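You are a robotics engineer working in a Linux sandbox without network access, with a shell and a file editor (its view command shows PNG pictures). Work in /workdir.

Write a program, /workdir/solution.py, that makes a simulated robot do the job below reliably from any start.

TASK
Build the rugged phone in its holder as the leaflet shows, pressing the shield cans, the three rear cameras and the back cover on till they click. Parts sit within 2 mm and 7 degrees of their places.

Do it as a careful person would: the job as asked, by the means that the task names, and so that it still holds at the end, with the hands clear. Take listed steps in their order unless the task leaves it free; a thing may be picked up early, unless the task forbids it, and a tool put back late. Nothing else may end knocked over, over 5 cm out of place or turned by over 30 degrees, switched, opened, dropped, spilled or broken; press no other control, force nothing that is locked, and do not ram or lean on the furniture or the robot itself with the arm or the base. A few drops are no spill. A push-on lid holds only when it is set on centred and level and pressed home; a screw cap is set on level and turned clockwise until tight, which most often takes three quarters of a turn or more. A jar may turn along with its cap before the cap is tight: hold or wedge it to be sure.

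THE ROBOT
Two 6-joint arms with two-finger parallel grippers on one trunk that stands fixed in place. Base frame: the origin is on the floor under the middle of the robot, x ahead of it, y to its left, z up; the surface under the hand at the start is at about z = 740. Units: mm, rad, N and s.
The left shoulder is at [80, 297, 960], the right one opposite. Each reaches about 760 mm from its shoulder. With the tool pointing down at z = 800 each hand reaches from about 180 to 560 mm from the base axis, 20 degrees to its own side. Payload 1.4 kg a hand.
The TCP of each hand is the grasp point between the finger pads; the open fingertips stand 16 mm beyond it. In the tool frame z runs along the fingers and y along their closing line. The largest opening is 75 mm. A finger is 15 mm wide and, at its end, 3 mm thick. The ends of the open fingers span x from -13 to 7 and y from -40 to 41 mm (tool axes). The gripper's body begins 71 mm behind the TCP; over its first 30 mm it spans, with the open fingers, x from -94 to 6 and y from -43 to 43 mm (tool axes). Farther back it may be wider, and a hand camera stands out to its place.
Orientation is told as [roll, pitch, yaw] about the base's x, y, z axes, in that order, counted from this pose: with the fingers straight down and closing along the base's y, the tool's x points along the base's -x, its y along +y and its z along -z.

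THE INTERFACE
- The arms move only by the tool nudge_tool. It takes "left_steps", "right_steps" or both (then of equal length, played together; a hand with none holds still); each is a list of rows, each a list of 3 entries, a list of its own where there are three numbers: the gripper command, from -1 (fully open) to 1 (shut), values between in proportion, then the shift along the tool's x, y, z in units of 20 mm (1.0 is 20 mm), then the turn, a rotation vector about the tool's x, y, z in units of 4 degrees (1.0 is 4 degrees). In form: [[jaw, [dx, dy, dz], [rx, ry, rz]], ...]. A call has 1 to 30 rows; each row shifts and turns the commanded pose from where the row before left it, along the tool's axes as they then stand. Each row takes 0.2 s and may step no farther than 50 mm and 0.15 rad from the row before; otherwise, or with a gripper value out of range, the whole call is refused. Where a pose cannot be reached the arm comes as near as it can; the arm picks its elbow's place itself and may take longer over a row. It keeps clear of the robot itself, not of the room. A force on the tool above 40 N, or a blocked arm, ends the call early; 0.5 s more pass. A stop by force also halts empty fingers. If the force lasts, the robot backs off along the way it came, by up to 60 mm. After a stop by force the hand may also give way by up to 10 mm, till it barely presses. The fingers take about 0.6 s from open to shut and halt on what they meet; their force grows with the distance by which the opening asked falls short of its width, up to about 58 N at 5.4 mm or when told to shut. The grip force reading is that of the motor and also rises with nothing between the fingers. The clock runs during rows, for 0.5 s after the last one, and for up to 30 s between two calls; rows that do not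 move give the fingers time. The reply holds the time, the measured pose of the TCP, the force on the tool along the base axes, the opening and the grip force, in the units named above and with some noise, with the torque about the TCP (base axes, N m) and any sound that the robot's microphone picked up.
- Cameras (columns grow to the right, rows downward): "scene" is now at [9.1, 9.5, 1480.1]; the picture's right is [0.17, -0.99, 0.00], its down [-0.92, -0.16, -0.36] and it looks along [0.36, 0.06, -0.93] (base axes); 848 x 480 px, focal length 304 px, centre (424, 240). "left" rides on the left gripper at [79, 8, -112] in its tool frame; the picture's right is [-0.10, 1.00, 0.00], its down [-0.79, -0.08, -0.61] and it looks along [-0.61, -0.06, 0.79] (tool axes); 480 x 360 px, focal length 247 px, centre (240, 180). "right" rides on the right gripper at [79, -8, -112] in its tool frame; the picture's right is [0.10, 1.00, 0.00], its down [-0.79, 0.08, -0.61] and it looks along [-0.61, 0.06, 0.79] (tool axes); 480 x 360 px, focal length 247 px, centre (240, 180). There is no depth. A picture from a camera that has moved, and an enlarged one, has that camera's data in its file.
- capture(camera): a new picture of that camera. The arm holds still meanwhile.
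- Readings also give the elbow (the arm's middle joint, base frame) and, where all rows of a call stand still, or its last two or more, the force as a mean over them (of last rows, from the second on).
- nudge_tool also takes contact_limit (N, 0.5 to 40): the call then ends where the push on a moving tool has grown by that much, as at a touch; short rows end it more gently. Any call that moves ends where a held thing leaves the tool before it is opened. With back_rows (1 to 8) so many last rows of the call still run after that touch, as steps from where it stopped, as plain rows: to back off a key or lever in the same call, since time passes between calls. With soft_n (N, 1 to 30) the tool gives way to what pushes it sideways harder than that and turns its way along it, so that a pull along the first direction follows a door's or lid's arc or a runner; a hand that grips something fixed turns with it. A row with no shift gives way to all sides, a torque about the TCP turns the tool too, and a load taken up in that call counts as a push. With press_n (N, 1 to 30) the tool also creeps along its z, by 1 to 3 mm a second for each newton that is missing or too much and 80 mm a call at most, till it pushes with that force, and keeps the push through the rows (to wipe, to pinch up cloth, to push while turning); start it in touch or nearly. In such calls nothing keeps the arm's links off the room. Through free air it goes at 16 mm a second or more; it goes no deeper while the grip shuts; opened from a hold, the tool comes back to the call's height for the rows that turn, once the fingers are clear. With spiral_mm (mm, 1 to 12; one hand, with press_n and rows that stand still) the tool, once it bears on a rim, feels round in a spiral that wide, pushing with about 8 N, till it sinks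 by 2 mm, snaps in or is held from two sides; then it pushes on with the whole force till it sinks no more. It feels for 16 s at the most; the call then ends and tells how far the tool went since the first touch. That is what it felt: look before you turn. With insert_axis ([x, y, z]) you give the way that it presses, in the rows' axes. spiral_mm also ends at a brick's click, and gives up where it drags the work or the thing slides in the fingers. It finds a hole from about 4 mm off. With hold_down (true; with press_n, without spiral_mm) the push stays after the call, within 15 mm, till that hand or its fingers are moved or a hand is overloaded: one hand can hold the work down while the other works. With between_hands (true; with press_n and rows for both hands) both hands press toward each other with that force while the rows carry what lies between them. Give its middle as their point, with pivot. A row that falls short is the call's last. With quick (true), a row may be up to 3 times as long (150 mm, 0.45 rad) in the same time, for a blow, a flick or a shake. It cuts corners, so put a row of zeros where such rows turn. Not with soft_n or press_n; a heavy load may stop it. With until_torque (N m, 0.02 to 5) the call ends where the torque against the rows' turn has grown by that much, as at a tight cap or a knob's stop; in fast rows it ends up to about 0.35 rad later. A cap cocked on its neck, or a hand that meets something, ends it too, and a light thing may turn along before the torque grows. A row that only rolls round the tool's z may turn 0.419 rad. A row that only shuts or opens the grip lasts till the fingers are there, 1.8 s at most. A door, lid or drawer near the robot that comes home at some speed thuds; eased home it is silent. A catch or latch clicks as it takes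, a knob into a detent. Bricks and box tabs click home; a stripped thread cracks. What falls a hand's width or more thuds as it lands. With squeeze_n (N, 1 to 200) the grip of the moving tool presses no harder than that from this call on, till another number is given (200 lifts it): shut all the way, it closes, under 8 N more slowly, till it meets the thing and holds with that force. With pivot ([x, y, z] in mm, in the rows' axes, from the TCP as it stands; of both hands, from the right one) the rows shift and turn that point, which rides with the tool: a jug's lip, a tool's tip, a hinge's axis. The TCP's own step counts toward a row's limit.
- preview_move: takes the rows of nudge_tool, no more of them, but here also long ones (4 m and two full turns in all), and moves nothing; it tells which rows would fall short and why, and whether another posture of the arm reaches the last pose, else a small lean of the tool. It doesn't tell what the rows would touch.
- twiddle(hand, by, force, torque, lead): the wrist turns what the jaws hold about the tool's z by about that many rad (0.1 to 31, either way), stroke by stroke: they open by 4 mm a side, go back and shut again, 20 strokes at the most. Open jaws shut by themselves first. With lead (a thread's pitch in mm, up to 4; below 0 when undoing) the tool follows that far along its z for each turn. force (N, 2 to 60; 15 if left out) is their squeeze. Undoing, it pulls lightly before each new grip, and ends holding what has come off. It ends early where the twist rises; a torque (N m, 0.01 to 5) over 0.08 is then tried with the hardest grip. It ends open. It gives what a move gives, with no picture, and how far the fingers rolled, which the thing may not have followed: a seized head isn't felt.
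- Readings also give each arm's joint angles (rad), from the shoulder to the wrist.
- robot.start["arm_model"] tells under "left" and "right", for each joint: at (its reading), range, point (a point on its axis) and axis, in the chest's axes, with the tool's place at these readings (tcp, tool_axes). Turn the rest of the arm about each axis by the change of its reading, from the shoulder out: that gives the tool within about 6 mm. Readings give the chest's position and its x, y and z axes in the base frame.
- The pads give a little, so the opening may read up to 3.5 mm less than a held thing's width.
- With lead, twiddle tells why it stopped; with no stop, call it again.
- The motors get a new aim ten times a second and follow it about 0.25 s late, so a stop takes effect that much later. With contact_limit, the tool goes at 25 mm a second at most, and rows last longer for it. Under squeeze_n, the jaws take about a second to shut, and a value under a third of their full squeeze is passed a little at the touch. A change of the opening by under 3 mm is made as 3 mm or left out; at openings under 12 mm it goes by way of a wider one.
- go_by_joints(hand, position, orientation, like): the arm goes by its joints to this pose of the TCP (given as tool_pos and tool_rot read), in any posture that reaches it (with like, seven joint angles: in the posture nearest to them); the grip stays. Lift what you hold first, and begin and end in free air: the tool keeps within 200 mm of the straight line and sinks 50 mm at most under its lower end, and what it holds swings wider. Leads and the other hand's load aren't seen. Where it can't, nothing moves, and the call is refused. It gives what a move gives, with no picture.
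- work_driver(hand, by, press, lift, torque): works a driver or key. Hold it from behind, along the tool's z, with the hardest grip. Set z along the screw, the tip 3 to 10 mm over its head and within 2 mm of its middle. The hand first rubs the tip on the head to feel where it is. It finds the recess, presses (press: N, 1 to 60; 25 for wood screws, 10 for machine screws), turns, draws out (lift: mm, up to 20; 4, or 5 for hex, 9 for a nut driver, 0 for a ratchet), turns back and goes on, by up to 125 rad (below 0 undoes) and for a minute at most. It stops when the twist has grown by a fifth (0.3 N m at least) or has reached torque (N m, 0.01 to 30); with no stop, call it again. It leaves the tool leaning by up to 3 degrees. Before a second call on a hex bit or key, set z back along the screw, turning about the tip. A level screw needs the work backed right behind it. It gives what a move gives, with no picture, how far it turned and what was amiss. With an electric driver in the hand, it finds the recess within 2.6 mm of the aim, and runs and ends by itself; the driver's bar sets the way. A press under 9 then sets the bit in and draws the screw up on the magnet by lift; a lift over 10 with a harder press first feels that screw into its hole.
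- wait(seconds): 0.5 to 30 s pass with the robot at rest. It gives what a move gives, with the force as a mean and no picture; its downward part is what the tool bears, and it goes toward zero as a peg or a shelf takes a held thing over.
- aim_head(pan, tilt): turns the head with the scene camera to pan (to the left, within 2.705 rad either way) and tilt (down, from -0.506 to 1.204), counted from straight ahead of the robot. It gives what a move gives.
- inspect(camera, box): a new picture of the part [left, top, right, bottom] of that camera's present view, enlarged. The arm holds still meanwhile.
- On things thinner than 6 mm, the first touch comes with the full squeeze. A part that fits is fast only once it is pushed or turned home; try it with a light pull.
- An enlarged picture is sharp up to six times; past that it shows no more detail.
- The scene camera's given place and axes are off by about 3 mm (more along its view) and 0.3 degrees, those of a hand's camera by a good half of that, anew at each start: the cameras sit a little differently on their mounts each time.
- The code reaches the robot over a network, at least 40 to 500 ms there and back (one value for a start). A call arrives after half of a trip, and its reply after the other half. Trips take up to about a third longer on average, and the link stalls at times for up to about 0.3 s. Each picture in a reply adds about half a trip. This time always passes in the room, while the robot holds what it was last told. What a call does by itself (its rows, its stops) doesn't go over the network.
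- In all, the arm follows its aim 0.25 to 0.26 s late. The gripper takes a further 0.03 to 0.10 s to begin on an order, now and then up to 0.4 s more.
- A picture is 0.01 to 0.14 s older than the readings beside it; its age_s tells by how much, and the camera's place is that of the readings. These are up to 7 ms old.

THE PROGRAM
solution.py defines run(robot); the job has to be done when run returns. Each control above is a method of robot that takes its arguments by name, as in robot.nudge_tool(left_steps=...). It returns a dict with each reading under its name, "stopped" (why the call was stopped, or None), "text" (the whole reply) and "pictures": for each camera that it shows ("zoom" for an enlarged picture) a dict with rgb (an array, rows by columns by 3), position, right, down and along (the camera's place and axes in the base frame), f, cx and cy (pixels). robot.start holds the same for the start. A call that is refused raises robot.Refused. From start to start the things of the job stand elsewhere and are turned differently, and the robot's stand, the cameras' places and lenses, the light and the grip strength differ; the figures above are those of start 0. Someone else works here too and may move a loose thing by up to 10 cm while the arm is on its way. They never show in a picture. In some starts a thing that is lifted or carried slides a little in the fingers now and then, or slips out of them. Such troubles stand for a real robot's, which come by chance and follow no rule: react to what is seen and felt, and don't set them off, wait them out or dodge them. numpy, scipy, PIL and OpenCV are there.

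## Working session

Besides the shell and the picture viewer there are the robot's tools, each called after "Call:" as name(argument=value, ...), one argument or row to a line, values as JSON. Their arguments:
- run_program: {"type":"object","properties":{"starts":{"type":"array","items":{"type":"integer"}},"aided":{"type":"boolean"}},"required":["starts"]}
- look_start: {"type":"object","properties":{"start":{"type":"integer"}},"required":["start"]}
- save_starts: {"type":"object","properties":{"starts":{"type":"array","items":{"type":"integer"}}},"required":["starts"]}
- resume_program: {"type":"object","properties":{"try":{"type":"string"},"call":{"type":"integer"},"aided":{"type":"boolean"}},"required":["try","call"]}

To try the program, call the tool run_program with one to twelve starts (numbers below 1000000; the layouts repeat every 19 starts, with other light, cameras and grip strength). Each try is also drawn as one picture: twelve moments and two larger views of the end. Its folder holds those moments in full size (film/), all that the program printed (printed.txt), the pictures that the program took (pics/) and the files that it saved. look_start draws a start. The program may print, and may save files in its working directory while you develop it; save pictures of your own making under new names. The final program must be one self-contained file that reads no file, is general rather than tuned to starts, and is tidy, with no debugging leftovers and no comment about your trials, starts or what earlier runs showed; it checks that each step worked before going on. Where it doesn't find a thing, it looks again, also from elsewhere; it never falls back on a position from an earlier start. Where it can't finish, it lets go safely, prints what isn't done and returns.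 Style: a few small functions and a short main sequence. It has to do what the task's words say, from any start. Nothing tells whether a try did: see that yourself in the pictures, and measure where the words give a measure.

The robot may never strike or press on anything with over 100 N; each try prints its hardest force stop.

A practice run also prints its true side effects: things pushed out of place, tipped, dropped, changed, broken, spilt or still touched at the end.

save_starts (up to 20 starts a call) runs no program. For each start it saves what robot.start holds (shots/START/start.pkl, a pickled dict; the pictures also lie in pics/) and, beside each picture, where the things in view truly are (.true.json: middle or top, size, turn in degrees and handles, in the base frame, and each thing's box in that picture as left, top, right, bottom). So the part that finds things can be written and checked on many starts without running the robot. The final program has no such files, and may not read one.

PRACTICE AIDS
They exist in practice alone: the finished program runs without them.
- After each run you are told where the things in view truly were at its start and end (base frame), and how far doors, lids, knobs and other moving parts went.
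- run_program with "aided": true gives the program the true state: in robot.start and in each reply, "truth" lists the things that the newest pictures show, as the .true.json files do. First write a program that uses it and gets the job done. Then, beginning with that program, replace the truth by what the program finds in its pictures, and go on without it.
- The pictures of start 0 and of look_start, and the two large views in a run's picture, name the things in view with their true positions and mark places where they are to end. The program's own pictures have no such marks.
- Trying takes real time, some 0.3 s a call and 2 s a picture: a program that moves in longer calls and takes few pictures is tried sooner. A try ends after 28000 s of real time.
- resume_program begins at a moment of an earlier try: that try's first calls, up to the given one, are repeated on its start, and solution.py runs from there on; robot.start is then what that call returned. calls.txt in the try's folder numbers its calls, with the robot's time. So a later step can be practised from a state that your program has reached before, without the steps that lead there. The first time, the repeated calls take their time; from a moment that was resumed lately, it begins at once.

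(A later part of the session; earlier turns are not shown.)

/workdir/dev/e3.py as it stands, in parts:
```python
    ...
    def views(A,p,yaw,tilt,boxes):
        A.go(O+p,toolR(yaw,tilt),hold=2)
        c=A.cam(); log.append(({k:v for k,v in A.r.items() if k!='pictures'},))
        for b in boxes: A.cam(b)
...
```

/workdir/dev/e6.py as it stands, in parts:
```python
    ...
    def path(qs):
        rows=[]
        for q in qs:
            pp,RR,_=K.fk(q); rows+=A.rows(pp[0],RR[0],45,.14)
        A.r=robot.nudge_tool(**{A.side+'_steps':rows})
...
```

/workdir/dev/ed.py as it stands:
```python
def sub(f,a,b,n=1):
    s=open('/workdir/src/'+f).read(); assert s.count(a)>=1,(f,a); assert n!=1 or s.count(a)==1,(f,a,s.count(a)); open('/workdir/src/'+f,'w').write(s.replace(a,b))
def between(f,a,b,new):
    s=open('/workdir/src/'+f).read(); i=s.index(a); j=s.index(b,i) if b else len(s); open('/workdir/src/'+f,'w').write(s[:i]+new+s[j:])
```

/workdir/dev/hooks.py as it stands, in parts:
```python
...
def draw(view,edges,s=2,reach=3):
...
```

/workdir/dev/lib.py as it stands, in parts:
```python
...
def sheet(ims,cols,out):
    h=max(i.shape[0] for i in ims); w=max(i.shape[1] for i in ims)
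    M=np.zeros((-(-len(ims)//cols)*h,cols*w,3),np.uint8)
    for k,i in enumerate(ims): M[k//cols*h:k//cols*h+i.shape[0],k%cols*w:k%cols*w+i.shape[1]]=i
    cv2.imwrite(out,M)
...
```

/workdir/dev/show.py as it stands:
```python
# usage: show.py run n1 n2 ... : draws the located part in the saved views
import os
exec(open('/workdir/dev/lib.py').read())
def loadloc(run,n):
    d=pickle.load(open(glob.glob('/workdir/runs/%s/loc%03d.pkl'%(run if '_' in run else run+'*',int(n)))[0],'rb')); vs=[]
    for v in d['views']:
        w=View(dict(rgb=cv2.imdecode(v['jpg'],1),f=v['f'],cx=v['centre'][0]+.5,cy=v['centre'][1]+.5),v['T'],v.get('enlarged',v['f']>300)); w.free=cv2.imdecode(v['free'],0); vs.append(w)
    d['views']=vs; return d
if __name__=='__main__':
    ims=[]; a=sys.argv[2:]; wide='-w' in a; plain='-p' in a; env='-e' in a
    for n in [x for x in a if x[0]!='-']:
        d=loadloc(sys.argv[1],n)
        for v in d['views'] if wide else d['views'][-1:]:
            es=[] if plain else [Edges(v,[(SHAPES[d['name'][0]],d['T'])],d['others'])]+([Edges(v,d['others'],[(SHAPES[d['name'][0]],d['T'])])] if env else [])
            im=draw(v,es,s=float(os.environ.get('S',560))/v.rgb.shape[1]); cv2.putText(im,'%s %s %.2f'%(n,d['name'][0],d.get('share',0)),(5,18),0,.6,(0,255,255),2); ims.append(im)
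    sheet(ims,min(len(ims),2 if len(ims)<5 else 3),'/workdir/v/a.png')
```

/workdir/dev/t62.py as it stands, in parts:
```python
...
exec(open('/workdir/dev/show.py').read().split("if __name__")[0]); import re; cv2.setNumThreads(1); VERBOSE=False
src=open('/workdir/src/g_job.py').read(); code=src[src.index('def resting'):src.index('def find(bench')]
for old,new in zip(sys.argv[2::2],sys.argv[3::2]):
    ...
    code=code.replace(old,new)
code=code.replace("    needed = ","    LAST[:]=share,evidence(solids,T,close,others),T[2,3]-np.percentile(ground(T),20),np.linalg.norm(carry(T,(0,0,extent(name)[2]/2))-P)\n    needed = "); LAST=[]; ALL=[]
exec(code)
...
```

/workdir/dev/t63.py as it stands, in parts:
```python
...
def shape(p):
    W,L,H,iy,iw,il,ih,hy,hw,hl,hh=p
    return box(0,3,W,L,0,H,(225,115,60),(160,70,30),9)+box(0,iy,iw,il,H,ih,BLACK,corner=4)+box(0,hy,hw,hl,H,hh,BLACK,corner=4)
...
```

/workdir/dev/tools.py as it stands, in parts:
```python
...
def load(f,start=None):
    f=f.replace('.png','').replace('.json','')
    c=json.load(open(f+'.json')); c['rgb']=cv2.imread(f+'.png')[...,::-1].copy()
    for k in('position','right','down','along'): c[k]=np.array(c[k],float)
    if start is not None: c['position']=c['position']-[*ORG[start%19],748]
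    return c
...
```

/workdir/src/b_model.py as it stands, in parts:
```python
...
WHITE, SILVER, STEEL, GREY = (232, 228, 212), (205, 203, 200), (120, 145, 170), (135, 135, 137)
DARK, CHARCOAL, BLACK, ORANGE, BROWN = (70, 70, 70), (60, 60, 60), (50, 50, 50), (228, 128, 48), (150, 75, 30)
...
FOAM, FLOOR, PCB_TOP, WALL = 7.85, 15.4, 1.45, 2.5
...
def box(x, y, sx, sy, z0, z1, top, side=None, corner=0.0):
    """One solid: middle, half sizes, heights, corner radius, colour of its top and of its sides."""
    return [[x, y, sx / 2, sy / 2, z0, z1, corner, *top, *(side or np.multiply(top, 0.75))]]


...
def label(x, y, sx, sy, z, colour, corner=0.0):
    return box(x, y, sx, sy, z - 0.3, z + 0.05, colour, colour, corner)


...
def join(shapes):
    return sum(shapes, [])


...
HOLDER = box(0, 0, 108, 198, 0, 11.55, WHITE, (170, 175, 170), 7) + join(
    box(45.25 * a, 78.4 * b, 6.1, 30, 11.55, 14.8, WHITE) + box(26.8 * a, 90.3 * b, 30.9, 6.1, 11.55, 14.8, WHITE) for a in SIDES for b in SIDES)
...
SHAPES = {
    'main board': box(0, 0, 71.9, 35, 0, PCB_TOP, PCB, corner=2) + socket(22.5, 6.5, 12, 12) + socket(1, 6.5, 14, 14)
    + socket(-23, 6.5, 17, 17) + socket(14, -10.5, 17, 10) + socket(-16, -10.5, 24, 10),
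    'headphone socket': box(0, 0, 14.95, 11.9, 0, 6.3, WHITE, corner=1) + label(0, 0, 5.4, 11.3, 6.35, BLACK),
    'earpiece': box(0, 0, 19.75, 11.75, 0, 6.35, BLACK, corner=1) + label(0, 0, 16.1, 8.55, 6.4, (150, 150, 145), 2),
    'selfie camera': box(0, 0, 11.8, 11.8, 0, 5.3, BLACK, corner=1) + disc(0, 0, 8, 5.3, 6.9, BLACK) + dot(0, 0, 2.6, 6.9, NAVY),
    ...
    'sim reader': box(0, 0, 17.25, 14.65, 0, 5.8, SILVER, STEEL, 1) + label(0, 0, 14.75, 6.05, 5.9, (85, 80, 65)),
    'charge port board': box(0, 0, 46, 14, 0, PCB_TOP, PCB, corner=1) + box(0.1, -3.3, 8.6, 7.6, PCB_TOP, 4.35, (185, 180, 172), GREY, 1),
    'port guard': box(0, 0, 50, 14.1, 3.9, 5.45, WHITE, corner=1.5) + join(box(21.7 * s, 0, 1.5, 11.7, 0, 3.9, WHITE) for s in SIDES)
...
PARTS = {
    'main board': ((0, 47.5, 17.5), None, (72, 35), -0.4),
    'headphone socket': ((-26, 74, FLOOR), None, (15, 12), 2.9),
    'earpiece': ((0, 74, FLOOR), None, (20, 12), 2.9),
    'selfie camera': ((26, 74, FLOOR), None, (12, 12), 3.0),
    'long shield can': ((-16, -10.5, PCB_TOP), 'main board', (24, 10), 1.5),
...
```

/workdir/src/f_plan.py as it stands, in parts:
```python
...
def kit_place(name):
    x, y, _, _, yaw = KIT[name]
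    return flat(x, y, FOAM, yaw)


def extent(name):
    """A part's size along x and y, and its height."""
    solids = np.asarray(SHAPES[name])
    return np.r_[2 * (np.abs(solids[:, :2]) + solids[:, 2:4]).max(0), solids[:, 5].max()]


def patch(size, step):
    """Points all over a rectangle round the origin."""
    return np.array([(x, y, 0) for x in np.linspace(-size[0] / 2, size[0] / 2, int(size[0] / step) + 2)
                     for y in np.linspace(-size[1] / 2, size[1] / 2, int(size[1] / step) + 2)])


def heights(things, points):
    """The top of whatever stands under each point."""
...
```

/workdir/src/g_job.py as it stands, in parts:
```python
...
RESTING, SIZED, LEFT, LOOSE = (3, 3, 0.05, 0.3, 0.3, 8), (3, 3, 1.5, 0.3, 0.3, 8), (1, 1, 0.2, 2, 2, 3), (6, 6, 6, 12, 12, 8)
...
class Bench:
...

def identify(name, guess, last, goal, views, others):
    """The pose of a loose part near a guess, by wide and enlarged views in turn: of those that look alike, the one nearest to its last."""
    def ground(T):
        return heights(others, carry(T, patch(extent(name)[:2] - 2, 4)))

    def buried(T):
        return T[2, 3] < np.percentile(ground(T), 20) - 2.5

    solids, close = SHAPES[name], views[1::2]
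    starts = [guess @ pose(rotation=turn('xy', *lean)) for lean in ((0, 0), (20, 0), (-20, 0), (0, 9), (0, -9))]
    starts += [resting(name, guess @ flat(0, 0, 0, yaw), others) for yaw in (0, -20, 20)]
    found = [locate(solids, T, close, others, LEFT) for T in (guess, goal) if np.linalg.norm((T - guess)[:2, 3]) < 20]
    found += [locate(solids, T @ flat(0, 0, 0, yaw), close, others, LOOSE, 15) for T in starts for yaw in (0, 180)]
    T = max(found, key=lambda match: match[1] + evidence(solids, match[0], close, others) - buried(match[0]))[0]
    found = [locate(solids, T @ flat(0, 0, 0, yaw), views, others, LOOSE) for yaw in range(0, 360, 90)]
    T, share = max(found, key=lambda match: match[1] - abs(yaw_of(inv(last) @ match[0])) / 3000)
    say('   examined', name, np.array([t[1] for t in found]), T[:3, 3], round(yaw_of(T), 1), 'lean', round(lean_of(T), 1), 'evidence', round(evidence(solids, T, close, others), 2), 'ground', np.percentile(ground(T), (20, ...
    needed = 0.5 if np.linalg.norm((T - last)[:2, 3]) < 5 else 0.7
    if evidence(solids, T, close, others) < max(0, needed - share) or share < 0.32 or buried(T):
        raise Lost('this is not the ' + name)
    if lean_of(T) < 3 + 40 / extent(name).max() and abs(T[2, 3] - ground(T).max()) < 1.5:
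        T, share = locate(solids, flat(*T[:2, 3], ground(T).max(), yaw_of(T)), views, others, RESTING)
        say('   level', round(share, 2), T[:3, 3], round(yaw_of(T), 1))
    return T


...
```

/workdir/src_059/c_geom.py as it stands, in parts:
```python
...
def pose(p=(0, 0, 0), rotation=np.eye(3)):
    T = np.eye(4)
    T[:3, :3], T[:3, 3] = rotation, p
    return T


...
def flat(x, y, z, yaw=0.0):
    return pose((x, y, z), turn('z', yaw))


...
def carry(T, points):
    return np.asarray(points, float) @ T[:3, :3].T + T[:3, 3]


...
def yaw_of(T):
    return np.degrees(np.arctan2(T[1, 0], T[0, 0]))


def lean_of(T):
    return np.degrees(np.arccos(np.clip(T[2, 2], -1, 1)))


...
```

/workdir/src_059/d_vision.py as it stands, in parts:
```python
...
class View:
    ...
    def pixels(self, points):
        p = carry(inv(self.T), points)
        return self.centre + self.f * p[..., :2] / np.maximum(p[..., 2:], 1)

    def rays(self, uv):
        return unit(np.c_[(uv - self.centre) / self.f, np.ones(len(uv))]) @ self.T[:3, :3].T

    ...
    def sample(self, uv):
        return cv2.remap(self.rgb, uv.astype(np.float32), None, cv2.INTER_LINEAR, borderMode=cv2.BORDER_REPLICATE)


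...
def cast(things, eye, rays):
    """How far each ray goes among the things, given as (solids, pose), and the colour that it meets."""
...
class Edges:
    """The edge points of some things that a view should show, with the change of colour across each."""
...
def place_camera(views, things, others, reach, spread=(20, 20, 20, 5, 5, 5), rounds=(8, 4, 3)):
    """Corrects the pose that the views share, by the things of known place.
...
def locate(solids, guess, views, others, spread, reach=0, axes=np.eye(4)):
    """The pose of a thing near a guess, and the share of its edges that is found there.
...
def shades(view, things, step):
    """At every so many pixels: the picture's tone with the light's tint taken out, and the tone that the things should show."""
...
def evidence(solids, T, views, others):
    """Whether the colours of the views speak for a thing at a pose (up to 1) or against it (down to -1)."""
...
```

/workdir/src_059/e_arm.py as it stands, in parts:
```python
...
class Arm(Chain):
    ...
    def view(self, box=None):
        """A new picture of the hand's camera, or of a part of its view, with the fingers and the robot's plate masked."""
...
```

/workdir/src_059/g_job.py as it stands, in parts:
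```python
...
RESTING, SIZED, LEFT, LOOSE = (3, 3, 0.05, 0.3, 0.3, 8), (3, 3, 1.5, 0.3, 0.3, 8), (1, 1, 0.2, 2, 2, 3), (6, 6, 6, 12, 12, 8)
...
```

```bash
cd /workdir && (OMP_NUM_THREADS=1 OPENBLAS_NUM_THREADS=1 python3 dev/t62.py 0 > /tmp/r0.txt 2>&1 & OMP_NUM_THREADS=1 OPENBLAS_NUM_THREADS=1 python3 dev/t62.py 1 > /tmp/r1.txt 2>&1; wait); cat /tmp/r0.txt /tmp/r1.txt | cut -c1-600
```

```text
{('bracket', 'ok'): 16, ('n board', 'ok'): 10, ('t board', 'rejected'): 27, ('t guard', 'rejected'): 10, ('ng coil', 'ok'): 6, ('ng coil', 'WRONG'): 1, ('t board', 'ok'): 11, ('t guard', 'ok'): 4, ('battery', 'ok'): 4, ('bracket', 'rejected'): 3, ('n board', 'rejected'): 2, ('t board', 'MISS'): 4, ('eld can', 'ok'): 1, (' socket', 'rejected'): 1} 4.1 s each
[0.7  0.66 9.94 0.55]WRONG 57/17:212 ng coil t12 g[  5.   0. -12.] [-0. -0. -2.] -178 11
[0.25 0.27 3.65 2.4 ]MISS 58/4:53 t board t16 g[-1. 10. -1.] 
[0.47 0.1  3.03 1.01]MISS 58/8:64 t board t0 g[ 0. -0. -3.] 
[ 0.55  0.08 -1.88  6.92]MISS 59/82:75 t board t0 g[ 2. -2.  5.] 
[0.32 0.2  0.84 2.52]MISS 59/82:87 t board t0 g[ 3.  1. -5.] 
{('n board', 'ok'): 11, ('bracket', 'ok'): 16, ('t board', 'rejected'): 29, ('t board', 'WRONG'): 1, ('t guard', 'rejected'): 8, ('battery', 'ok'): 3, ('ng coil', 'rejected'): 1, ('t guard', 'ok'): 5, ('battery', 'WRONG'): 1, ('ng coil', 'ok'): 5, ('t guard', 'WRONG'): 2, ('bracket', 'rejected'): 4, ('t board', 'ok'): 9, ('t board', 'MISS'): 1, (' camera', 'ok'): 1, (' socket', 'rejected'): 2, ('eld can', 'ok'): 1} 3.9 s each
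[  0.45   0.5   77.72 144.61]WRONG 57/17:75 t board t156 g[169.  56.  -2.] [ 28. 107.  91.] -277 2
[ 0.53  0.44  8.75 10.49]WRONG 57/4:185 battery t26 g[11. -2. -3.] [  0.  -6. -10.] 177 26
[0.76 0.44 1.42 0.96]WRONG 57/6:186 t guard t18 g[-0.  1. -1.] [-0.  0. -3.] 0 9
[0.67 0.51 7.13 2.26]WRONG 57/8:129 t guard t17 g[ 2.  4. 31.] [-0. -2. -2.] 0 0
[0.33 0.19 0.64 2.44]MISS 59/82:81 t board t0 g[ 2.  1. -5.] 
```

```bash
cd /workdir && cat > /tmp/a.py <<'EOF'
exec(open('/workdir/dev/show.py').read().split("if __name__")[0])
name='charge port board'; goal=pose(PARTS[name][0]); ims=[]
for n in (75,81):
    d=loadloc('059_start82',n); close=d['views'][1::2]
    for sp,reach in ((LEFT,0),(LEFT,5),(LOOSE,0),(LOOSE,15)):
        T,s=locate(SHAPES[name],goal,close,d['others'],sp,reach); print(n,sp,reach,round(s,2),round(evidence(SHAPES[name],T,close,d['others']),2),T[:3,3],yaw_of(T))
    for v in d['views'][:2]:
        ims.append(draw(v,[Edges(v,[(SHAPES[name],goal)],d['others']),Edges(v,d['others'],[(SHAPES[name],goal)])],s=700/v.rgb.shape[1]))
sheet(ims,2,'/workdir/v/a.png')
EOF
python3 /tmp/a.py
```

```text
75 (1, 1, 0.2, 2, 2, 3) 0 0.33 0.19 [ -0.37 -73.5   17.63] -0.9062319698447068
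75 (1, 1, 0.2, 2, 2, 3) 5 0.37 0.17 [  1.53 -72.76  14.38] -0.047335539191176
75 (6, 6, 6, 12, 12, 8) 0 0.34 0.19 [ -0.62 -73.54  18.06] -0.7398229796840899
75 (6, 6, 6, 12, 12, 8) 15 0.0 0.0 [ 18.61 -74.23  -3.21] 0.0
81 (1, 1, 0.2, 2, 2, 3) 0 0.31 0.21 [ -0.42 -73.61  17.66] -0.708015773778434
81 (1, 1, 0.2, 2, 2, 3) 5 0.24 0.19 [  0.99 -72.82  14.25] -0.07899279962289354
81 (6, 6, 6, 12, 12, 8) 0 0.32 0.21 [ -0.56 -73.62  17.92] -0.574848793782358
81 (6, 6, 6, 12, 12, 8) 15 0.29 0.22 [ -1.1  -73.58  17.84] -0.2875590188031442
```

View /workdir/v/a.png

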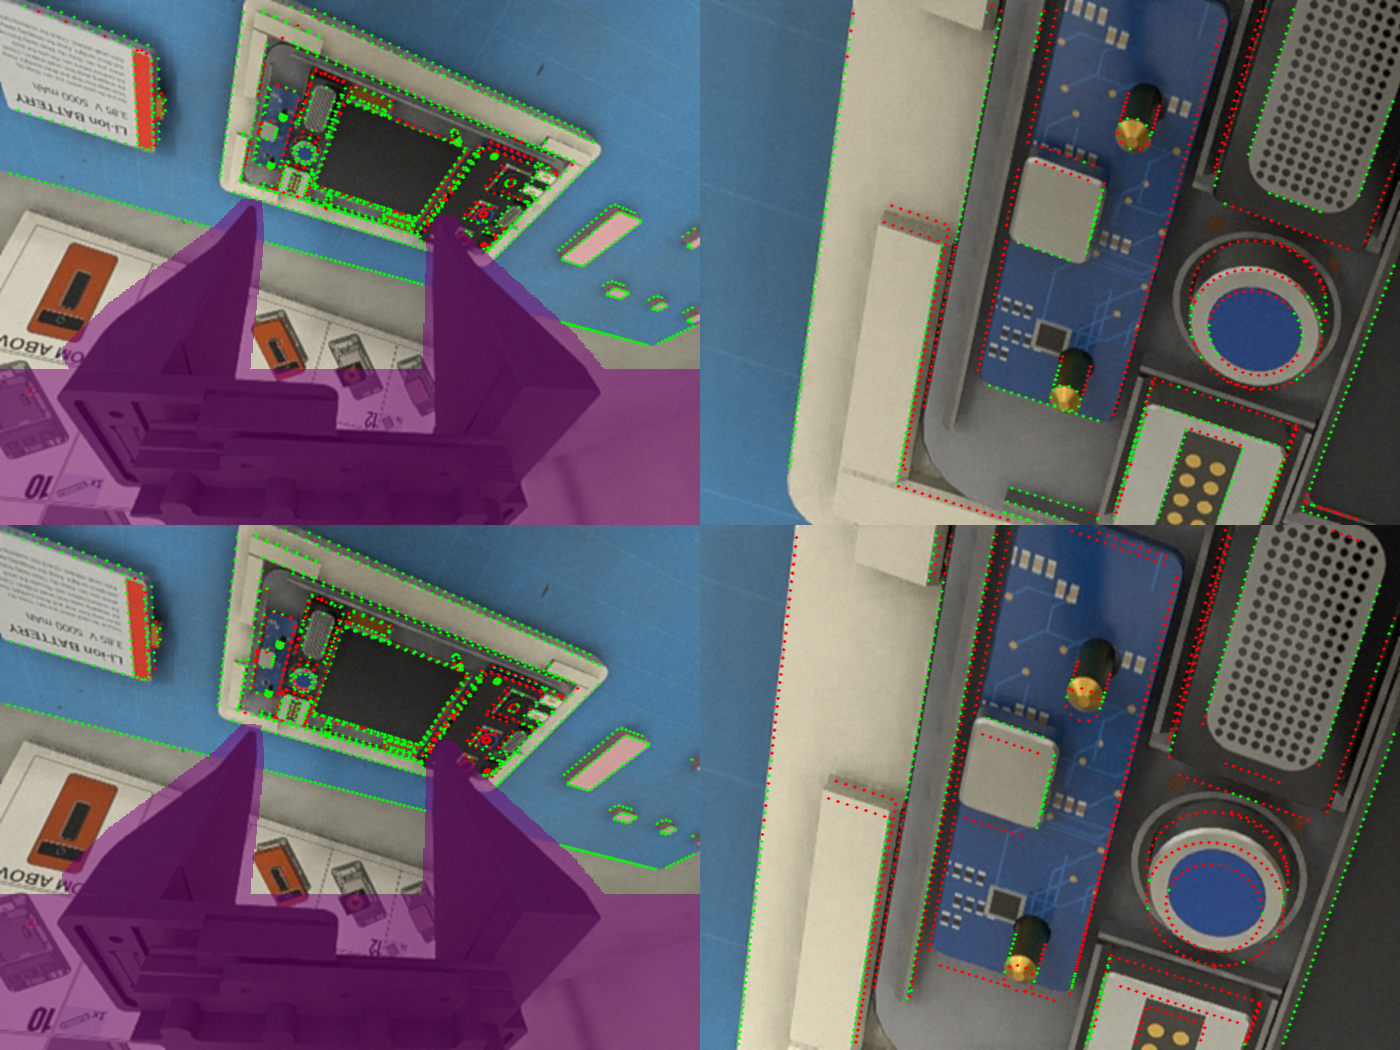

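```bash
cd /workdir && cat > dev/t64.py <<'EOF'
# seen tone per paint colour, on the mat and in the phone
exec(open('/workdir/dev/show.py').read().split("if __name__")[0]); import collections
acc=collections.defaultdict(list); rng=np.random.default_rng(0)
for r in sorted(glob.glob('/workdir/runs/059_*')+glob.glob('/workdir/runs/056_*')):
    for f in sorted(glob.glob(r+'/loc*.pkl'))[:110]:
        d=pickle.load(open(f,'rb'))
        if 'T' not in d or d['share']<.5 or len(d['views'])!=2 or d['spread']==LOOSE: continue
        inph=d['T'][2,3]>12
        if not inph and rng.random()>.3: continue
        d=loadloc(os.path.basename(r),f[-7:-4]); v=d['views'][1]; name=d['name'][0]
        seen,due=shades(v,[*d['others'],(SHAPES[name],d['T'])],5); _,due0=shades(v,d['others'],5)
        own=(due!=due0).any(2); free=v.free[::5,::5]>0
        for part,mask in ((name,own),('env',~own)):
            for c in np.unique(due[mask&free],axis=0):
                m=(due==c).all(2)&mask&free
                if m.sum()>(15 if part!='env' else 80):
                    untone=lambda t:np.exp(t+0.7/0.3*t.mean())-15
                    acc[part,tuple(untone(c).round().astype(int)),inph].append((np.median(seen[m],0),m.sum(),c))
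rows=collections.defaultdict(dict)
for (part,c,inph),v in acc.items():
    if len(v)>=8:
        t=np.median([x[0] for x in v],0); rows[part,c][inph]=(untone(t).round().astype(int),int(np.mean([x[1] for x in v])),np.median([np.linalg.norm(x[0]-x[2]) for x in v]),np.median([np.linalg.norm(x[0]-t) for x in v]))
for (part,c),v in sorted(rows.items()):
    if max(x[1] for x in v.values())>60: print('%-17s'%part,'%-13s'%('%d,%d,%d'%c),*['%s %s n%d e%.2f>%.2f |'%('PM'[not k],*x) for k,x in sorted(v.items())])
EOF
python3 dev/t64.py
```

```text
back cover        38,38,38      M [45 33 29] n54 e0.25>0.06 | P [49 36 35] n66 e0.18>0.05 |
back cover        50,50,50      M [45 46 48] n390 e0.09>0.07 | P [42 42 45] n379 e0.10>0.06 |
back cover        160,70,30     M [130  72  41] n247 e0.29>0.06 | P [186  99  50] n228 e0.23>0.03 |
back cover        225,115,60    M [219 119  58] n1286 e0.08>0.05 | P [217 116  54] n1315 e0.07>0.04 |
battery           160,170,185   M [171 193 209] n258 e0.12>0.08 | P [101 102 103] n201 e0.26>0.05 |
battery           215,212,212   M [202 213 217] n2055 e0.06>0.01 | P [210 210 212] n2230 e0.03>0.02 |
battery           235,95,85     M [211  80  66] n223 e0.13>0.05 | P [219  84  70] n198 e0.11>0.05 |
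camera bracket    45,45,45      M [41 55 68] n85 e0.28>0.04 | P [55 56 56] n76 e0.10>0.04 |
camera bracket    60,60,60      M [55 59 60] n1495 e0.06>0.02 | P [59 59 59] n1278 e0.01>0.00 |
charge port board 38,59,102     M [ 43  71 113] n84 e0.10>0.07 | P [48 64 99] n74 e0.17>0.14 |
charge port board 50,78,136     M [ 50  91 150] n804 e0.14>0.12 | P [ 31  72 127] n798 e0.26>0.17 |
charge port board 185,180,172   M [124 125 118] n97 e0.21>0.04 | P [133 128 117] n103 e0.18>0.06 |
charging coil     70,70,70      M [61 64 65] n2064 e0.06>0.03 | P [67 67 68] n2142 e0.03>0.02 |
charging coil     190,120,70    M [175 112  60] n947 e0.07>0.04 | P [194 121  64] n961 e0.09>0.03 |
earpiece          38,38,38      M [36 49 62] n163 e0.32>0.02 | P [35 35 35] n121 e0.03>0.02 |
earpiece          50,50,50      M [29 35 39] n133 e0.22>0.05 | P [39 39 41] n149 e0.11>0.04 |
earpiece          150,150,145   M [111 128 132] n198 e0.16>0.02 | P [99 98 97] n221 e0.20>0.03 |
env               32,54,109     P [27 32 43] n96 e0.53>0.03 |
env               38,38,38      P [41 41 42] n137 e0.07>0.06 |
env               38,59,102     P [26 31 40] n101 e0.45>0.04 |
env               42,72,145     P [ 54  75 110] n619 e0.32>0.07 |
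env               50,50,50      P [59 58 57] n533 e0.09>0.08 |
env               50,78,136     P [ 55  76 110] n586 e0.20>0.08 |
env               60,60,60      M [63 66 67] n174 e0.09>0.08 | P [68 67 67] n517 e0.06>0.05 |
env               65,100,195    P [ 62  98 180] n108 e0.05>0.05 |
env               70,70,70      M [71 74 75] n150 e0.09>0.05 | P [77 78 80] n888 e0.06>0.06 |
env               85,80,65      P [80 76 65] n112 e0.07>0.04 |
env               85,145,200    M [ 86 146 200] n4332 e0.01>0.01 | P [100 157 213] n677 e0.09>0.05 |
env               120,145,170   P [86 86 83] n130 e0.34>0.04 |
env               135,135,137   M [106 114 120] n118 e0.12>0.08 | P [113 115 118] n1194 e0.08>0.03 |
env               150,105,30    P [108  85  42] n99 e0.40>0.04 |
env               150,150,145   P [148 149 147] n308 e0.05>0.05 |
env               165,160,150   M [140 149 144] n588 e0.13>0.08 | P [190 192 192] n599 e0.12>0.04 |
env               170,170,165   P [158 151 141] n115 e0.09>0.03 |
env               170,175,170   M [131 141 145] n185 e0.11>0.08 | P [147 156 165] n150 e0.10>0.08 |
env               174,171,159   P [156 150 135] n157 e0.10>0.07 |
env               185,140,160   M [144 127 145] n150 e0.16>0.11 |
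env               205,165,75    P [227 198 124] n172 e0.29>0.04 |
env               205,203,200   P [178 178 178] n377 e0.08>0.06 |
env               215,212,212   P [244 252 261] n286 e0.10>0.01 |
env               228,128,48    P [205 126  62] n287 e0.21>0.09 |
env               230,175,185   M [250 217 228] n235 e0.13>0.07 |
env               232,228,212   M [221 227 216] n170 e0.06>0.04 | P [239 237 220] n758 e0.04>0.03 |
env               235,95,85     P [232  71  55] n185 e0.27>0.09 |
far antenna strip 26,86,41      M [41 99 77] n92 e0.32>0.06 | P [38 73 51] n64 e0.32>0.10 |
far antenna strip 35,115,55     M [ 48 104  69] n85 e0.25>0.12 | P [ 64 106  71] n86 e0.40>0.14 |
headphone socket  50,50,50      M [37 42 44] n92 e0.17>0.11 | P [38 39 41] n100 e0.12>0.06 |
headphone socket  174,171,159   M [137 154 152] n113 e0.15>0.05 | P [115 113 106] n86 e0.20>0.03 |
headphone socket  232,228,212   M [174 189 180] n176 e0.15>0.10 | P [194 194 186] n190 e0.09>0.08 |
large camera      50,50,50      M [30 34 37] n328 e0.18>0.04 | P [50 51 53] n94 e0.09>0.08 |
large camera      120,145,170   M [ 54  91 118] n113 e0.36>0.03 | P [93 92 84] n111 e0.36>0.02 |
long shield can   205,203,200   M [161 179 181] n347 e0.12>0.02 | P [197 196 195] n326 e0.02>0.01 |
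loudspeaker       38,38,38      M [38 50 60] n221 e0.25>0.03 | P [44 43 44] n189 e0.07>0.04 |
loudspeaker       50,50,50      M [25 27 30] n238 e0.24>0.05 | P [28 28 30] n269 e0.21>0.07 |
loudspeaker       150,150,145   M [115 121 117] n339 e0.12>0.02 | P [121 121 117] n387 e0.10>0.04 |
main board        50,50,50      M [24 27 29] n947 e0.25>0.02 | P [26 26 26] n942 e0.24>0.02 |
main board        50,78,136     M [ 54  85 127] n656 e0.11>0.02 | P [ 62  84 122] n631 e0.20>0.02 |
main board        205,203,200   M [140 149 152] n358 e0.17>0.01 | P [149 145 141] n359 e0.16>0.01 |
medium camera     50,50,50      M [26 30 35] n144 e0.25>0.06 | P [31 34 41] n49 e0.19>0.07 |
medium camera     120,145,170   M [ 52  90 118] n100 e0.37>0.03 | P [74 75 77] n93 e0.36>0.03 |
port guard        232,228,212   M [197 218 215] n1075 e0.12>0.02 | P [222 222 212] n1108 e0.04>0.02 |
selfie camera     38,38,38      M [28 39 48] n90 e0.26>0.03 |
selfie camera     50,50,50      M [45 53 56] n187 e0.14>0.04 |
short shield can  205,165,75    M [179 159  94] n225 e0.22>0.05 | P [198 166  95] n237 e0.17>0.05 |
sim reader        85,80,65      M [59 60 53] n123 e0.16>0.04 | P [95 92 83] n129 e0.12>0.03 |
sim reader        120,145,170   M [ 85 126 159] n123 e0.20>0.07 | P [98 98 96] n92 e0.30>0.02 |
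sim reader        205,203,200   M [157 165 163] n223 e0.12>0.03 | P [202 201 197] n233 e0.02>0.01 |
small camera      50,50,50      M [38 33 35] n94 e0.16>0.03 | P [30 30 33] n39 e0.22>0.12 |
small camera      120,145,170   M [ 69 112 148] n88 e0.29>0.04 | P [83 85 89] n81 e0.31>0.07 |
vibration motor   65,100,195    M [ 47  80 147] n94 e0.13>0.04 | P [ 59  91 162] n101 e0.09>0.03 |
vibration motor   120,145,170   M [ 77 116 149] n99 e0.22>0.07 | P [98 98 96] n74 e0.30>0.05 |
vibration motor   170,170,165   M [133 136 129] n88 e0.10>0.06 | P [167 163 150] n93 e0.06>0.04 |
```

```bash
cd /workdir && python3 - <<'EOF'
exec(open('/workdir/dev/ed.py').read())
between('g_job.py',"def identify(","    starts = [guess @",'''def buried(name, T, things):
    """Whether a part at a pose would be sunk in the things: all of its underside, or a good share of its top."""
    points = patch(extent(name)[:2] - 2, 4)
    top = heights([(SHAPES[name], np.eye(4))], points)
    under, over = carry(T, points), carry(T, np.c_[points[:, :2], top][top > 0])
    return np.mean(heights(things, under) > under[:, 2] + 2.5) > 0.8 or np.mean(heights(things, over) > over[:, 2] + 1.5) > 0.2


def identify(name, guess, last, goal, views, others):
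    """The pose of a loose part near a guess, by wide and enlarged views in turn: of those that look alike, the one nearest to its last."""
    solids, close = SHAPES[name], views[1::2]
''')
sub('g_job.py',"- buried(match[0]))[0]","- buried(name, match[0], others))[0]")
sub('g_job.py',"or buried(T):","or buried(name, T, others):")
sub('g_job.py',"'ground', np.percentile(ground(T), (20, 100)))","'buried' * int(buried(name, T, others)))")
sub('g_job.py',"""    if lean_of(T) < 3 + 40 / extent(name).max() and abs(T[2, 3] - ground(T).max()) < 1.5:
        T, share = locate(solids, flat(*T[:2, 3], ground(T).max(), yaw_of(T)), views, others, RESTING)""","""    ground = heights(others, carry(T, patch(extent(name)[:2] - 2, 4))).max()
    if lean_of(T) < 3 + 40 / extent(name).max() and abs(T[2, 3] - ground) < 1.5:
        T, share = locate(solids, flat(*T[:2, 3], ground, yaw_of(T)), views, others, RESTING)""")
EOF
sed -i 's/T\[2,3\]-np.percentile(ground(T),20)/buried(name,T,others)/' dev/t62.py
(OMP_NUM_THREADS=1 OPENBLAS_NUM_THREADS=1 python3 dev/t62.py 0 > /tmp/r0.txt 2>&1 & OMP_NUM_THREADS=1 OPENBLAS_NUM_THREADS=1 python3 dev/t62.py 1 > /tmp/r1.txt 2>&1; wait); cat /tmp/r0.txt /tmp/r1.txt | cut -c1-600
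```

```text
{('bracket', 'ok'): 16, ('n board', 'ok'): 10, ('t board', 'rejected'): 27, ('t guard', 'rejected'): 10, ('ng coil', 'ok'): 6, ('ng coil', 'WRONG'): 1, ('t board', 'ok'): 11, ('t guard', 'ok'): 4, ('battery', 'ok'): 4, ('bracket', 'rejected'): 3, ('n board', 'rejected'): 2, ('t board', 'MISS'): 4, ('eld can', 'ok'): 1, (' socket', 'rejected'): 1} 3.9 s each
[0.7  0.66 0.   0.55]WRONG 57/17:212 ng coil t12 g[  5.   0. -12.] [-0. -0. -2.] -178 11
[0.25 0.27 0.   2.4 ]MISS 58/4:53 t board t16 g[-1. 10. -1.] 
[0.47 0.1  0.   1.01]MISS 58/8:64 t board t0 g[ 0. -0. -3.] 
[0.41 0.15 0.   5.26]MISS 59/82:75 t board t0 g[ 2. -2.  5.] 
[0.32 0.2  0.   2.52]MISS 59/82:87 t board t0 g[ 3.  1. -5.] 
{('n board', 'ok'): 11, ('bracket', 'ok'): 16, ('t board', 'rejected'): 29, ('t board', 'WRONG'): 1, ('t guard', 'rejected'): 8, ('battery', 'ok'): 3, ('ng coil', 'rejected'): 1, ('t guard', 'ok'): 5, ('battery', 'WRONG'): 1, ('ng coil', 'ok'): 5, ('t guard', 'WRONG'): 2, ('bracket', 'rejected'): 4, ('t board', 'ok'): 9, ('t board', 'MISS'): 1, (' camera', 'ok'): 1, (' socket', 'rejected'): 2, ('eld can', 'ok'): 1} 3.7 s each
[  0.45   0.5    0.   144.61]WRONG 57/17:75 t board t156 g[169.  56.  -2.] [ 28. 107.  91.] -277 2
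[ 0.53  0.44  0.   10.49]WRONG 57/4:185 battery t26 g[11. -2. -3.] [  0.  -6. -10.] 177 26
[0.76 0.44 0.   0.96]WRONG 57/6:186 t guard t18 g[-0.  1. -1.] [-0.  0. -3.] 0 9
[0.67 0.51 0.   2.26]WRONG 57/8:129 t guard t17 g[ 2.  4. 31.] [-0. -2. -2.] 0 0
[0.33 0.19 0.   2.44]MISS 59/82:81 t board t0 g[ 2.  1. -5.] 
```

```bash
cd /workdir && cat > dev/t65.py <<'EOF'
# top views of a part from saved views: t65.py name size
exec(open('/workdir/dev/show.py').read().split("if __name__")[0])
name=sys.argv[1]; z=float(sys.argv[2]); sc=float(sys.argv[3]); ims=[]; ex=extent(name)
for r in sorted(glob.glob('/workdir/runs/059_*'))[:9]:
    got={}
    for f in sorted(glob.glob(r+'/loc*.pkl'))[:125]:
        d=pickle.load(open(f,'rb'))
        if d['name']==[name] and 'T' in d and d['share']>.5 and len(d['views'])==2: got.setdefault(d['T'][2,3]>12,f)
    for k in sorted(got):
        d=loadloc(os.path.basename(r),got[k][-7:-4]); v=d['views'][1]
        ys,xs=np.mgrid[ex[1]/2+3:-ex[1]/2-3:-1/sc,-ex[0]/2-3:ex[0]/2+3:1/sc]
        im=v.sample(v.pixels(carry(d['T'],np.dstack([xs,ys,0*xs+z])))).astype(np.uint8)[...,::-1].copy()
        ims.append(im)
sheet(ims[:12],3,'/workdir/v/a.png')
EOF
python3 dev/t65.py 'charge port board' 1.45 10
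```

```text
(no output)
```

View /workdir/v/a.png

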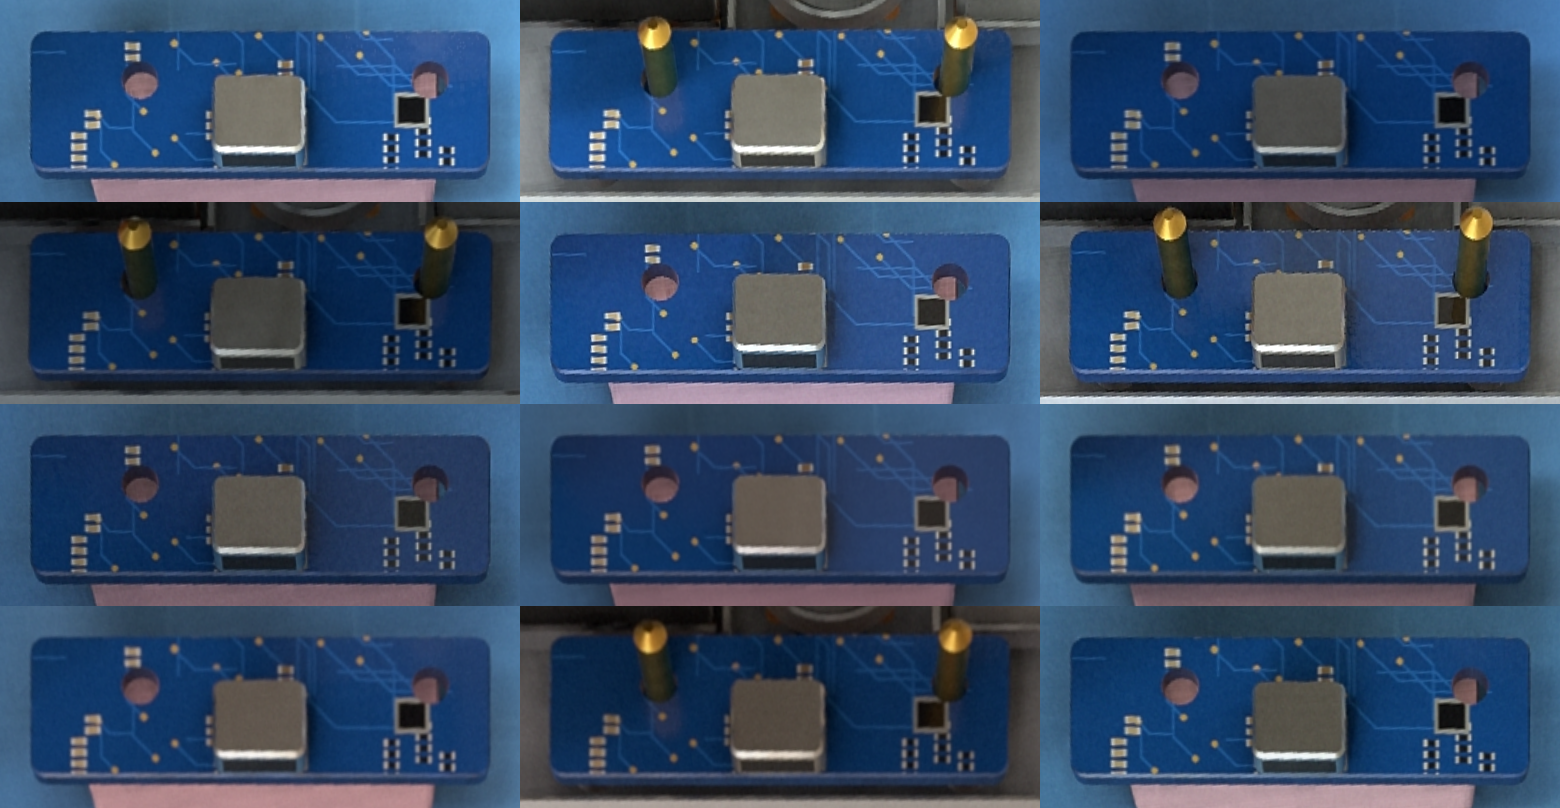

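```bash
cd /workdir && cp src/d_vision.py /tmp/d_old.py && python3 - <<'EOF'
exec(open('/workdir/dev/ed.py').read())
sub('b_model.py',"box(0.1, -3.3, 8.6, 7.6, PCB_TOP, 4.35, (185, 180, 172), GREY, 1),","""box(0.1, -3.3, 8.6, 7.6, PCB_TOP, 4.35, (155, 150, 142), GREY, 1)
    + join(label(*mark, PCB_TOP, GREY) for mark in ((15.1, -1, 3.4, 3.4), (-18.2, -4.95, 1.6, 3.7), (-16.75, -1.95, 1.7, 1.9), (-12.8, 4.8, 1.6, 2)))
    + label(15.1, -1, 2.6, 2.6, PCB_TOP + 0.05, BLACK),""")
EOF
cat > dev/t66.py <<'EOF'
# share and pose on saved looks, with and without the hue response
exec(open('/workdir/dev/show.py').read().split("if __name__")[0]); import collections; cv2.setNumThreads(1)
Old=Edges
def hues(rgb):
    logs=np.log(rgb+15); return logs-logs.mean(-1,keepdims=True)
class New(Old):
    def __init__(self, view, things, others=()):
        Old.__init__(self,view,things,others)
        uv=view.pixels(self.points); n=len(uv)
        _,colour=cast([*things,*others],view.T[:3,3],view.rays(np.vstack([uv+1.5*self.normal,uv-1.5*self.normal])))
        self.hue=hues(colour[:n])-hues(colour[n:])
    def responses(self, reach):
        uv, across = self.view.pixels(self.points), np.arange(-2 * reach - 2, 2 * reach + 3) / 2
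        middle = uv[:, None] + self.normal[:, None] * across[:, None]
        along = self.normal[:, ::-1] * (1, -1)
        profile = np.mean([self.view.sample(middle + k * along[:, None]) for k in (-2, -1, 0, 1, 2)], 0)
        p=np.array([np.einsum('nkc,nc->nk', profile, self.change/(0.5*(self.change**2).sum(1))[:,None]),np.einsum('nkc,nc->nk', hues(profile), self.hue/(0.5*(self.hue**2).sum(1)+K)[:,None])])
        slope=np.maximum(p[...,4:]-p[...,:-4],0).max(0)
        return slope / (slope + 0.5)
K=float(os.environ.get('K',.1))
if __name__=='__main__' and len(sys.argv)<2:
  acc=collections.defaultdict(list); rng=np.random.default_rng(0)
  for r in sorted(glob.glob('/workdir/runs/059_*')):
    for f in sorted(glob.glob(r+'/loc*.pkl'))[:110]:
        d=pickle.load(open(f,'rb'))
        if 'T' not in d or len(d['views'])!=2 or d['spread']==LOOSE or d['share']<.3 or d['name']==['back cover']: continue
        inph=d['T'][2,3]>12
        if not inph and rng.random()>.3: continue
        d=loadloc(os.path.basename(r),f[-7:-4]); name=d['name'][0]; out=[]
        for Edges in (Old,New):
            T,s=locate(SHAPES[name],d['guess'],d['views'],d['others'],d['spread'])
            w=np.mean([locate(SHAPES[name],d['guess']@flat(*o),d['views'],d['others'],d['spread'])[1] for o in ((7,6,0,30),(-6,-8,0,-35))])
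            out+=[s,w,*T[:2,3]]
        acc[name,inph].append([d['share'],*out])
  for (name,inph),v in sorted(acc.items()):
    v=np.array(v); print('%-19s'%name,'PM'[not inph],'was %.2f old %.2f/%.2f new %.2f/%.2f'%(*v[:,[0,1,2,5,6]].mean(0),),'min %.2f %.2f'%(*v[:,[1,5]].min(0),),'shift',np.abs(v[:,7:9]-v[:,3:5]).max(1).max().round(2))
EOF
python3 dev/t66.py
```

```text
battery             M was 0.84 old 0.84/0.10 new 0.80/0.10 min 0.72 0.77 shift 0.91
battery             P was 0.79 old 0.79/0.13 new 0.85/0.15 min 0.74 0.74 shift 0.25
camera bracket      M was 0.65 old 0.65/0.03 new 0.86/0.04 min 0.42 0.67 shift 0.35
camera bracket      P was 0.51 old 0.51/0.09 new 0.52/0.10 min 0.39 0.38 shift 0.72
charge port board   M was 0.82 old 0.82/0.07 new 0.82/0.08 min 0.70 0.71 shift 0.25
charge port board   P was 0.56 old 0.61/0.12 new 0.81/0.14 min 0.54 0.71 shift 0.26
charging coil       M was 0.76 old 0.76/0.12 new 0.83/0.18 min 0.69 0.77 shift 0.14
charging coil       P was 0.68 old 0.68/0.14 new 0.74/0.19 min 0.62 0.68 shift 0.04
earpiece            M was 0.94 old 0.94/0.08 new 0.96/0.09 min 0.91 0.94 shift 0.03
earpiece            P was 0.57 old 0.57/0.13 new 0.61/0.13 min 0.32 0.33 shift 0.25
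far antenna strip   M was 0.82 old 0.82/0.06 new 0.86/0.06 min 0.68 0.76 shift 0.02
far antenna strip   P was 0.66 old 0.66/0.10 new 0.69/0.11 min 0.40 0.45 shift 0.19
headphone socket    M was 0.78 old 0.78/0.04 new 0.87/0.04 min 0.57 0.78 shift 0.15
headphone socket    P was 0.84 old 0.84/0.10 new 0.84/0.11 min 0.75 0.75 shift 0.0
large camera        M was 0.67 old 0.67/0.03 new 0.79/0.05 min 0.42 0.71 shift 0.05
large camera        P was 0.73 old 0.73/0.12 new 0.76/0.14 min 0.53 0.54 shift 0.93
long shield can     M was 0.73 old 0.73/0.06 new 0.74/0.06 min 0.68 0.69 shift 0.01
long shield can     P was 0.82 old 0.82/0.12 new 0.82/0.12 min 0.72 0.72 shift 0.0
loudspeaker         M was 0.93 old 0.93/0.08 new 0.95/0.08 min 0.85 0.92 shift 0.01
loudspeaker         P was 0.81 old 0.81/0.10 new 0.81/0.11 min 0.45 0.45 shift 0.0
main board          M was 0.76 old 0.76/0.10 new 0.82/0.12 min 0.70 0.79 shift 0.08
main board          P was 0.74 old 0.74/0.14 new 0.81/0.16 min 0.63 0.70 shift 0.04
medium camera       M was 0.70 old 0.70/0.04 new 0.80/0.06 min 0.56 0.67 shift 0.06
medium camera       P was 0.78 old 0.78/0.13 new 0.82/0.17 min 0.45 0.61 shift 0.09
port guard          M was 0.89 old 0.89/0.06 new 0.89/0.06 min 0.52 0.52 shift 0.01
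port guard          P was 0.88 old 0.88/0.11 new 0.88/0.11 min 0.73 0.73 shift 0.19
selfie camera       M was 0.78 old 0.78/0.04 new 0.83/0.04 min 0.41 0.70 shift 1.24
selfie camera       P was 0.38 old 0.38/0.12 new 0.42/0.14 min 0.36 0.39 shift 0.01
short shield can    M was 0.83 old 0.83/0.06 new 0.81/0.07 min 0.61 0.58 shift 0.04
short shield can    P was 0.64 old 0.64/0.14 new 0.67/0.14 min 0.31 0.31 shift 0.21
sim reader          M was 0.76 old 0.76/0.07 new 0.77/0.07 min 0.69 0.69 shift 0.01
sim reader          P was 0.72 old 0.72/0.09 new 0.72/0.10 min 0.55 0.55 shift 0.0
small camera        M was 0.73 old 0.73/0.05 new 0.79/0.06 min 0.62 0.71 shift 0.06
small camera        P was 0.76 old 0.76/0.12 new 0.79/0.14 min 0.55 0.66 shift 0.05
vibration motor     M was 0.90 old 0.90/0.07 new 0.92/0.07 min 0.85 0.88 shift 0.01
vibration motor     P was 0.87 old 0.87/0.10 new 0.87/0.11 min 0.77 0.79 shift 0.01
```

```bash
cd /workdir && cat > dev/t67.py <<'EOF'
import sys; sys.argv=['x','1']
exec(open('/workdir/dev/t66.py').read())
acc=collections.defaultdict(list)
for r in sorted(glob.glob('/workdir/runs/059_*')+glob.glob('/workdir/runs/056_*'))[int(os.environ.get('P',0))::2]:
    n=collections.Counter()
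    for f in sorted(glob.glob(r+'/loc*.pkl'))[:110]:
        d=pickle.load(open(f,'rb'))
        if 'T' not in d or len(d['views'])!=2 or d['spread']==LOOSE or d['share']<.3 or d['name'][0] in ('back cover','camera bracket'): continue
        name=d['name'][0]; inph=d['T'][2,3]>12
        if name=='far antenna strip' and (d['T'][0,3]<-30): name='near antenna strip'
        ref=kit_place(name) if not inph else (pose(PARTS['main board'][0]) if PARTS[name][1] else np.eye(4))@pose(PARTS[name][0])
        n[name,inph]+=1
        if np.linalg.norm((ref-d['T'])[:2,3])>2.5 or n[name,inph]>2: continue
        out=[]
        for Edges in (Old,New):
            d=loadloc(os.path.basename(r),f[-7:-4]); oth=[(SHAPES[name],d['guess'])]
            hold=[t for t in d['others'] if len(t[0])==len(HOLDER) and abs(t[0][0][2]-54)<.01]; things=[t for t in d['others'] if not any(t is h for h in hold)]
            cs,_=place_camera(d['views'],things,oth+hold,0,rounds=(8,5,3))
            T,s=locate(SHAPES[name],d['guess'],d['views'],d['others'],d['spread'])
            out+=[cs,*(T-ref)[:2,3]]
        acc[name,inph].append(out)
pickle.dump(dict(acc),open('/tmp/acc%s.pkl'%os.environ.get('P',0),'wb'))
EOF
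export OMP_NUM_THREADS=1 OPENBLAS_NUM_THREADS=1; P=0 python3 dev/t67.py & P=1 python3 dev/t67.py; wait; cat > dev/t68.py <<'EOF'
import pickle,numpy as np
np.set_printoptions(precision=2,suppress=True)
a,b=(pickle.load(open('/tmp/acc%d.pkl'%k,'rb')) for k in (0,1)); tot={0:[],1:[]}
for k in sorted(a,key=lambda k:k[::-1]):
    v=np.array(a[k]+b.get(k,[])); tot[int(k[1])].append([*v[:,[0,3]].mean(0),np.linalg.norm(v[:,1:3].std(0)),np.linalg.norm(v[:,4:6].std(0)),np.linalg.norm(v[:,1:3].mean(0)),np.linalg.norm(v[:,4:6].mean(0))])
    if abs(tot[int(k[1])][-1][2]-tot[int(k[1])][-1][3])>.04 or abs(tot[int(k[1])][-1][4]-tot[int(k[1])][-1][5])>.08: print('%-19s'%k[0],'PM'[not k[1]],len(v),'cam',v[:,[0,3]].mean(0),'old',v[:,1:3].mean(0),v[:,1:3].std(0),'new',v[:,4:6].mean(0),v[:,4:6].std(0))
for k in tot: print(k,np.mean(tot[k],0).round(3).tolist())
EOF
python3 dev/t68.py
```

```text
earpiece            M 46 cam [0.93 0.95] old [ 0.12 -0.01] [0.07 0.03] new [ 0.07 -0.02] [0.33 0.06]
near antenna strip  M 24 cam [0.84 0.93] old [-0.1   0.71] [0.05 0.08] new [-0.05  0.52] [0.11 0.21]
small camera        M 46 cam [0.78 0.89] old [ 0.14 -0.14] [0.44 0.26] new [ 0.09 -0.18] [0.4  0.25]
battery             P 18 cam [0.63 0.67] old [ 0.05 -0.12] [0.27 0.44] new [ 0.05 -0.03] [0.26 0.39]
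selfie camera       P 11 cam [0.67 0.7 ] old [0.17 0.09] [0.77 0.64] new [ 0.19 -0.  ] [0.74 0.56]
0 [0.825, 0.893, 0.254, 0.27, 0.17, 0.152]
1 [0.692, 0.715, 0.528, 0.52, 0.158, 0.155]
```

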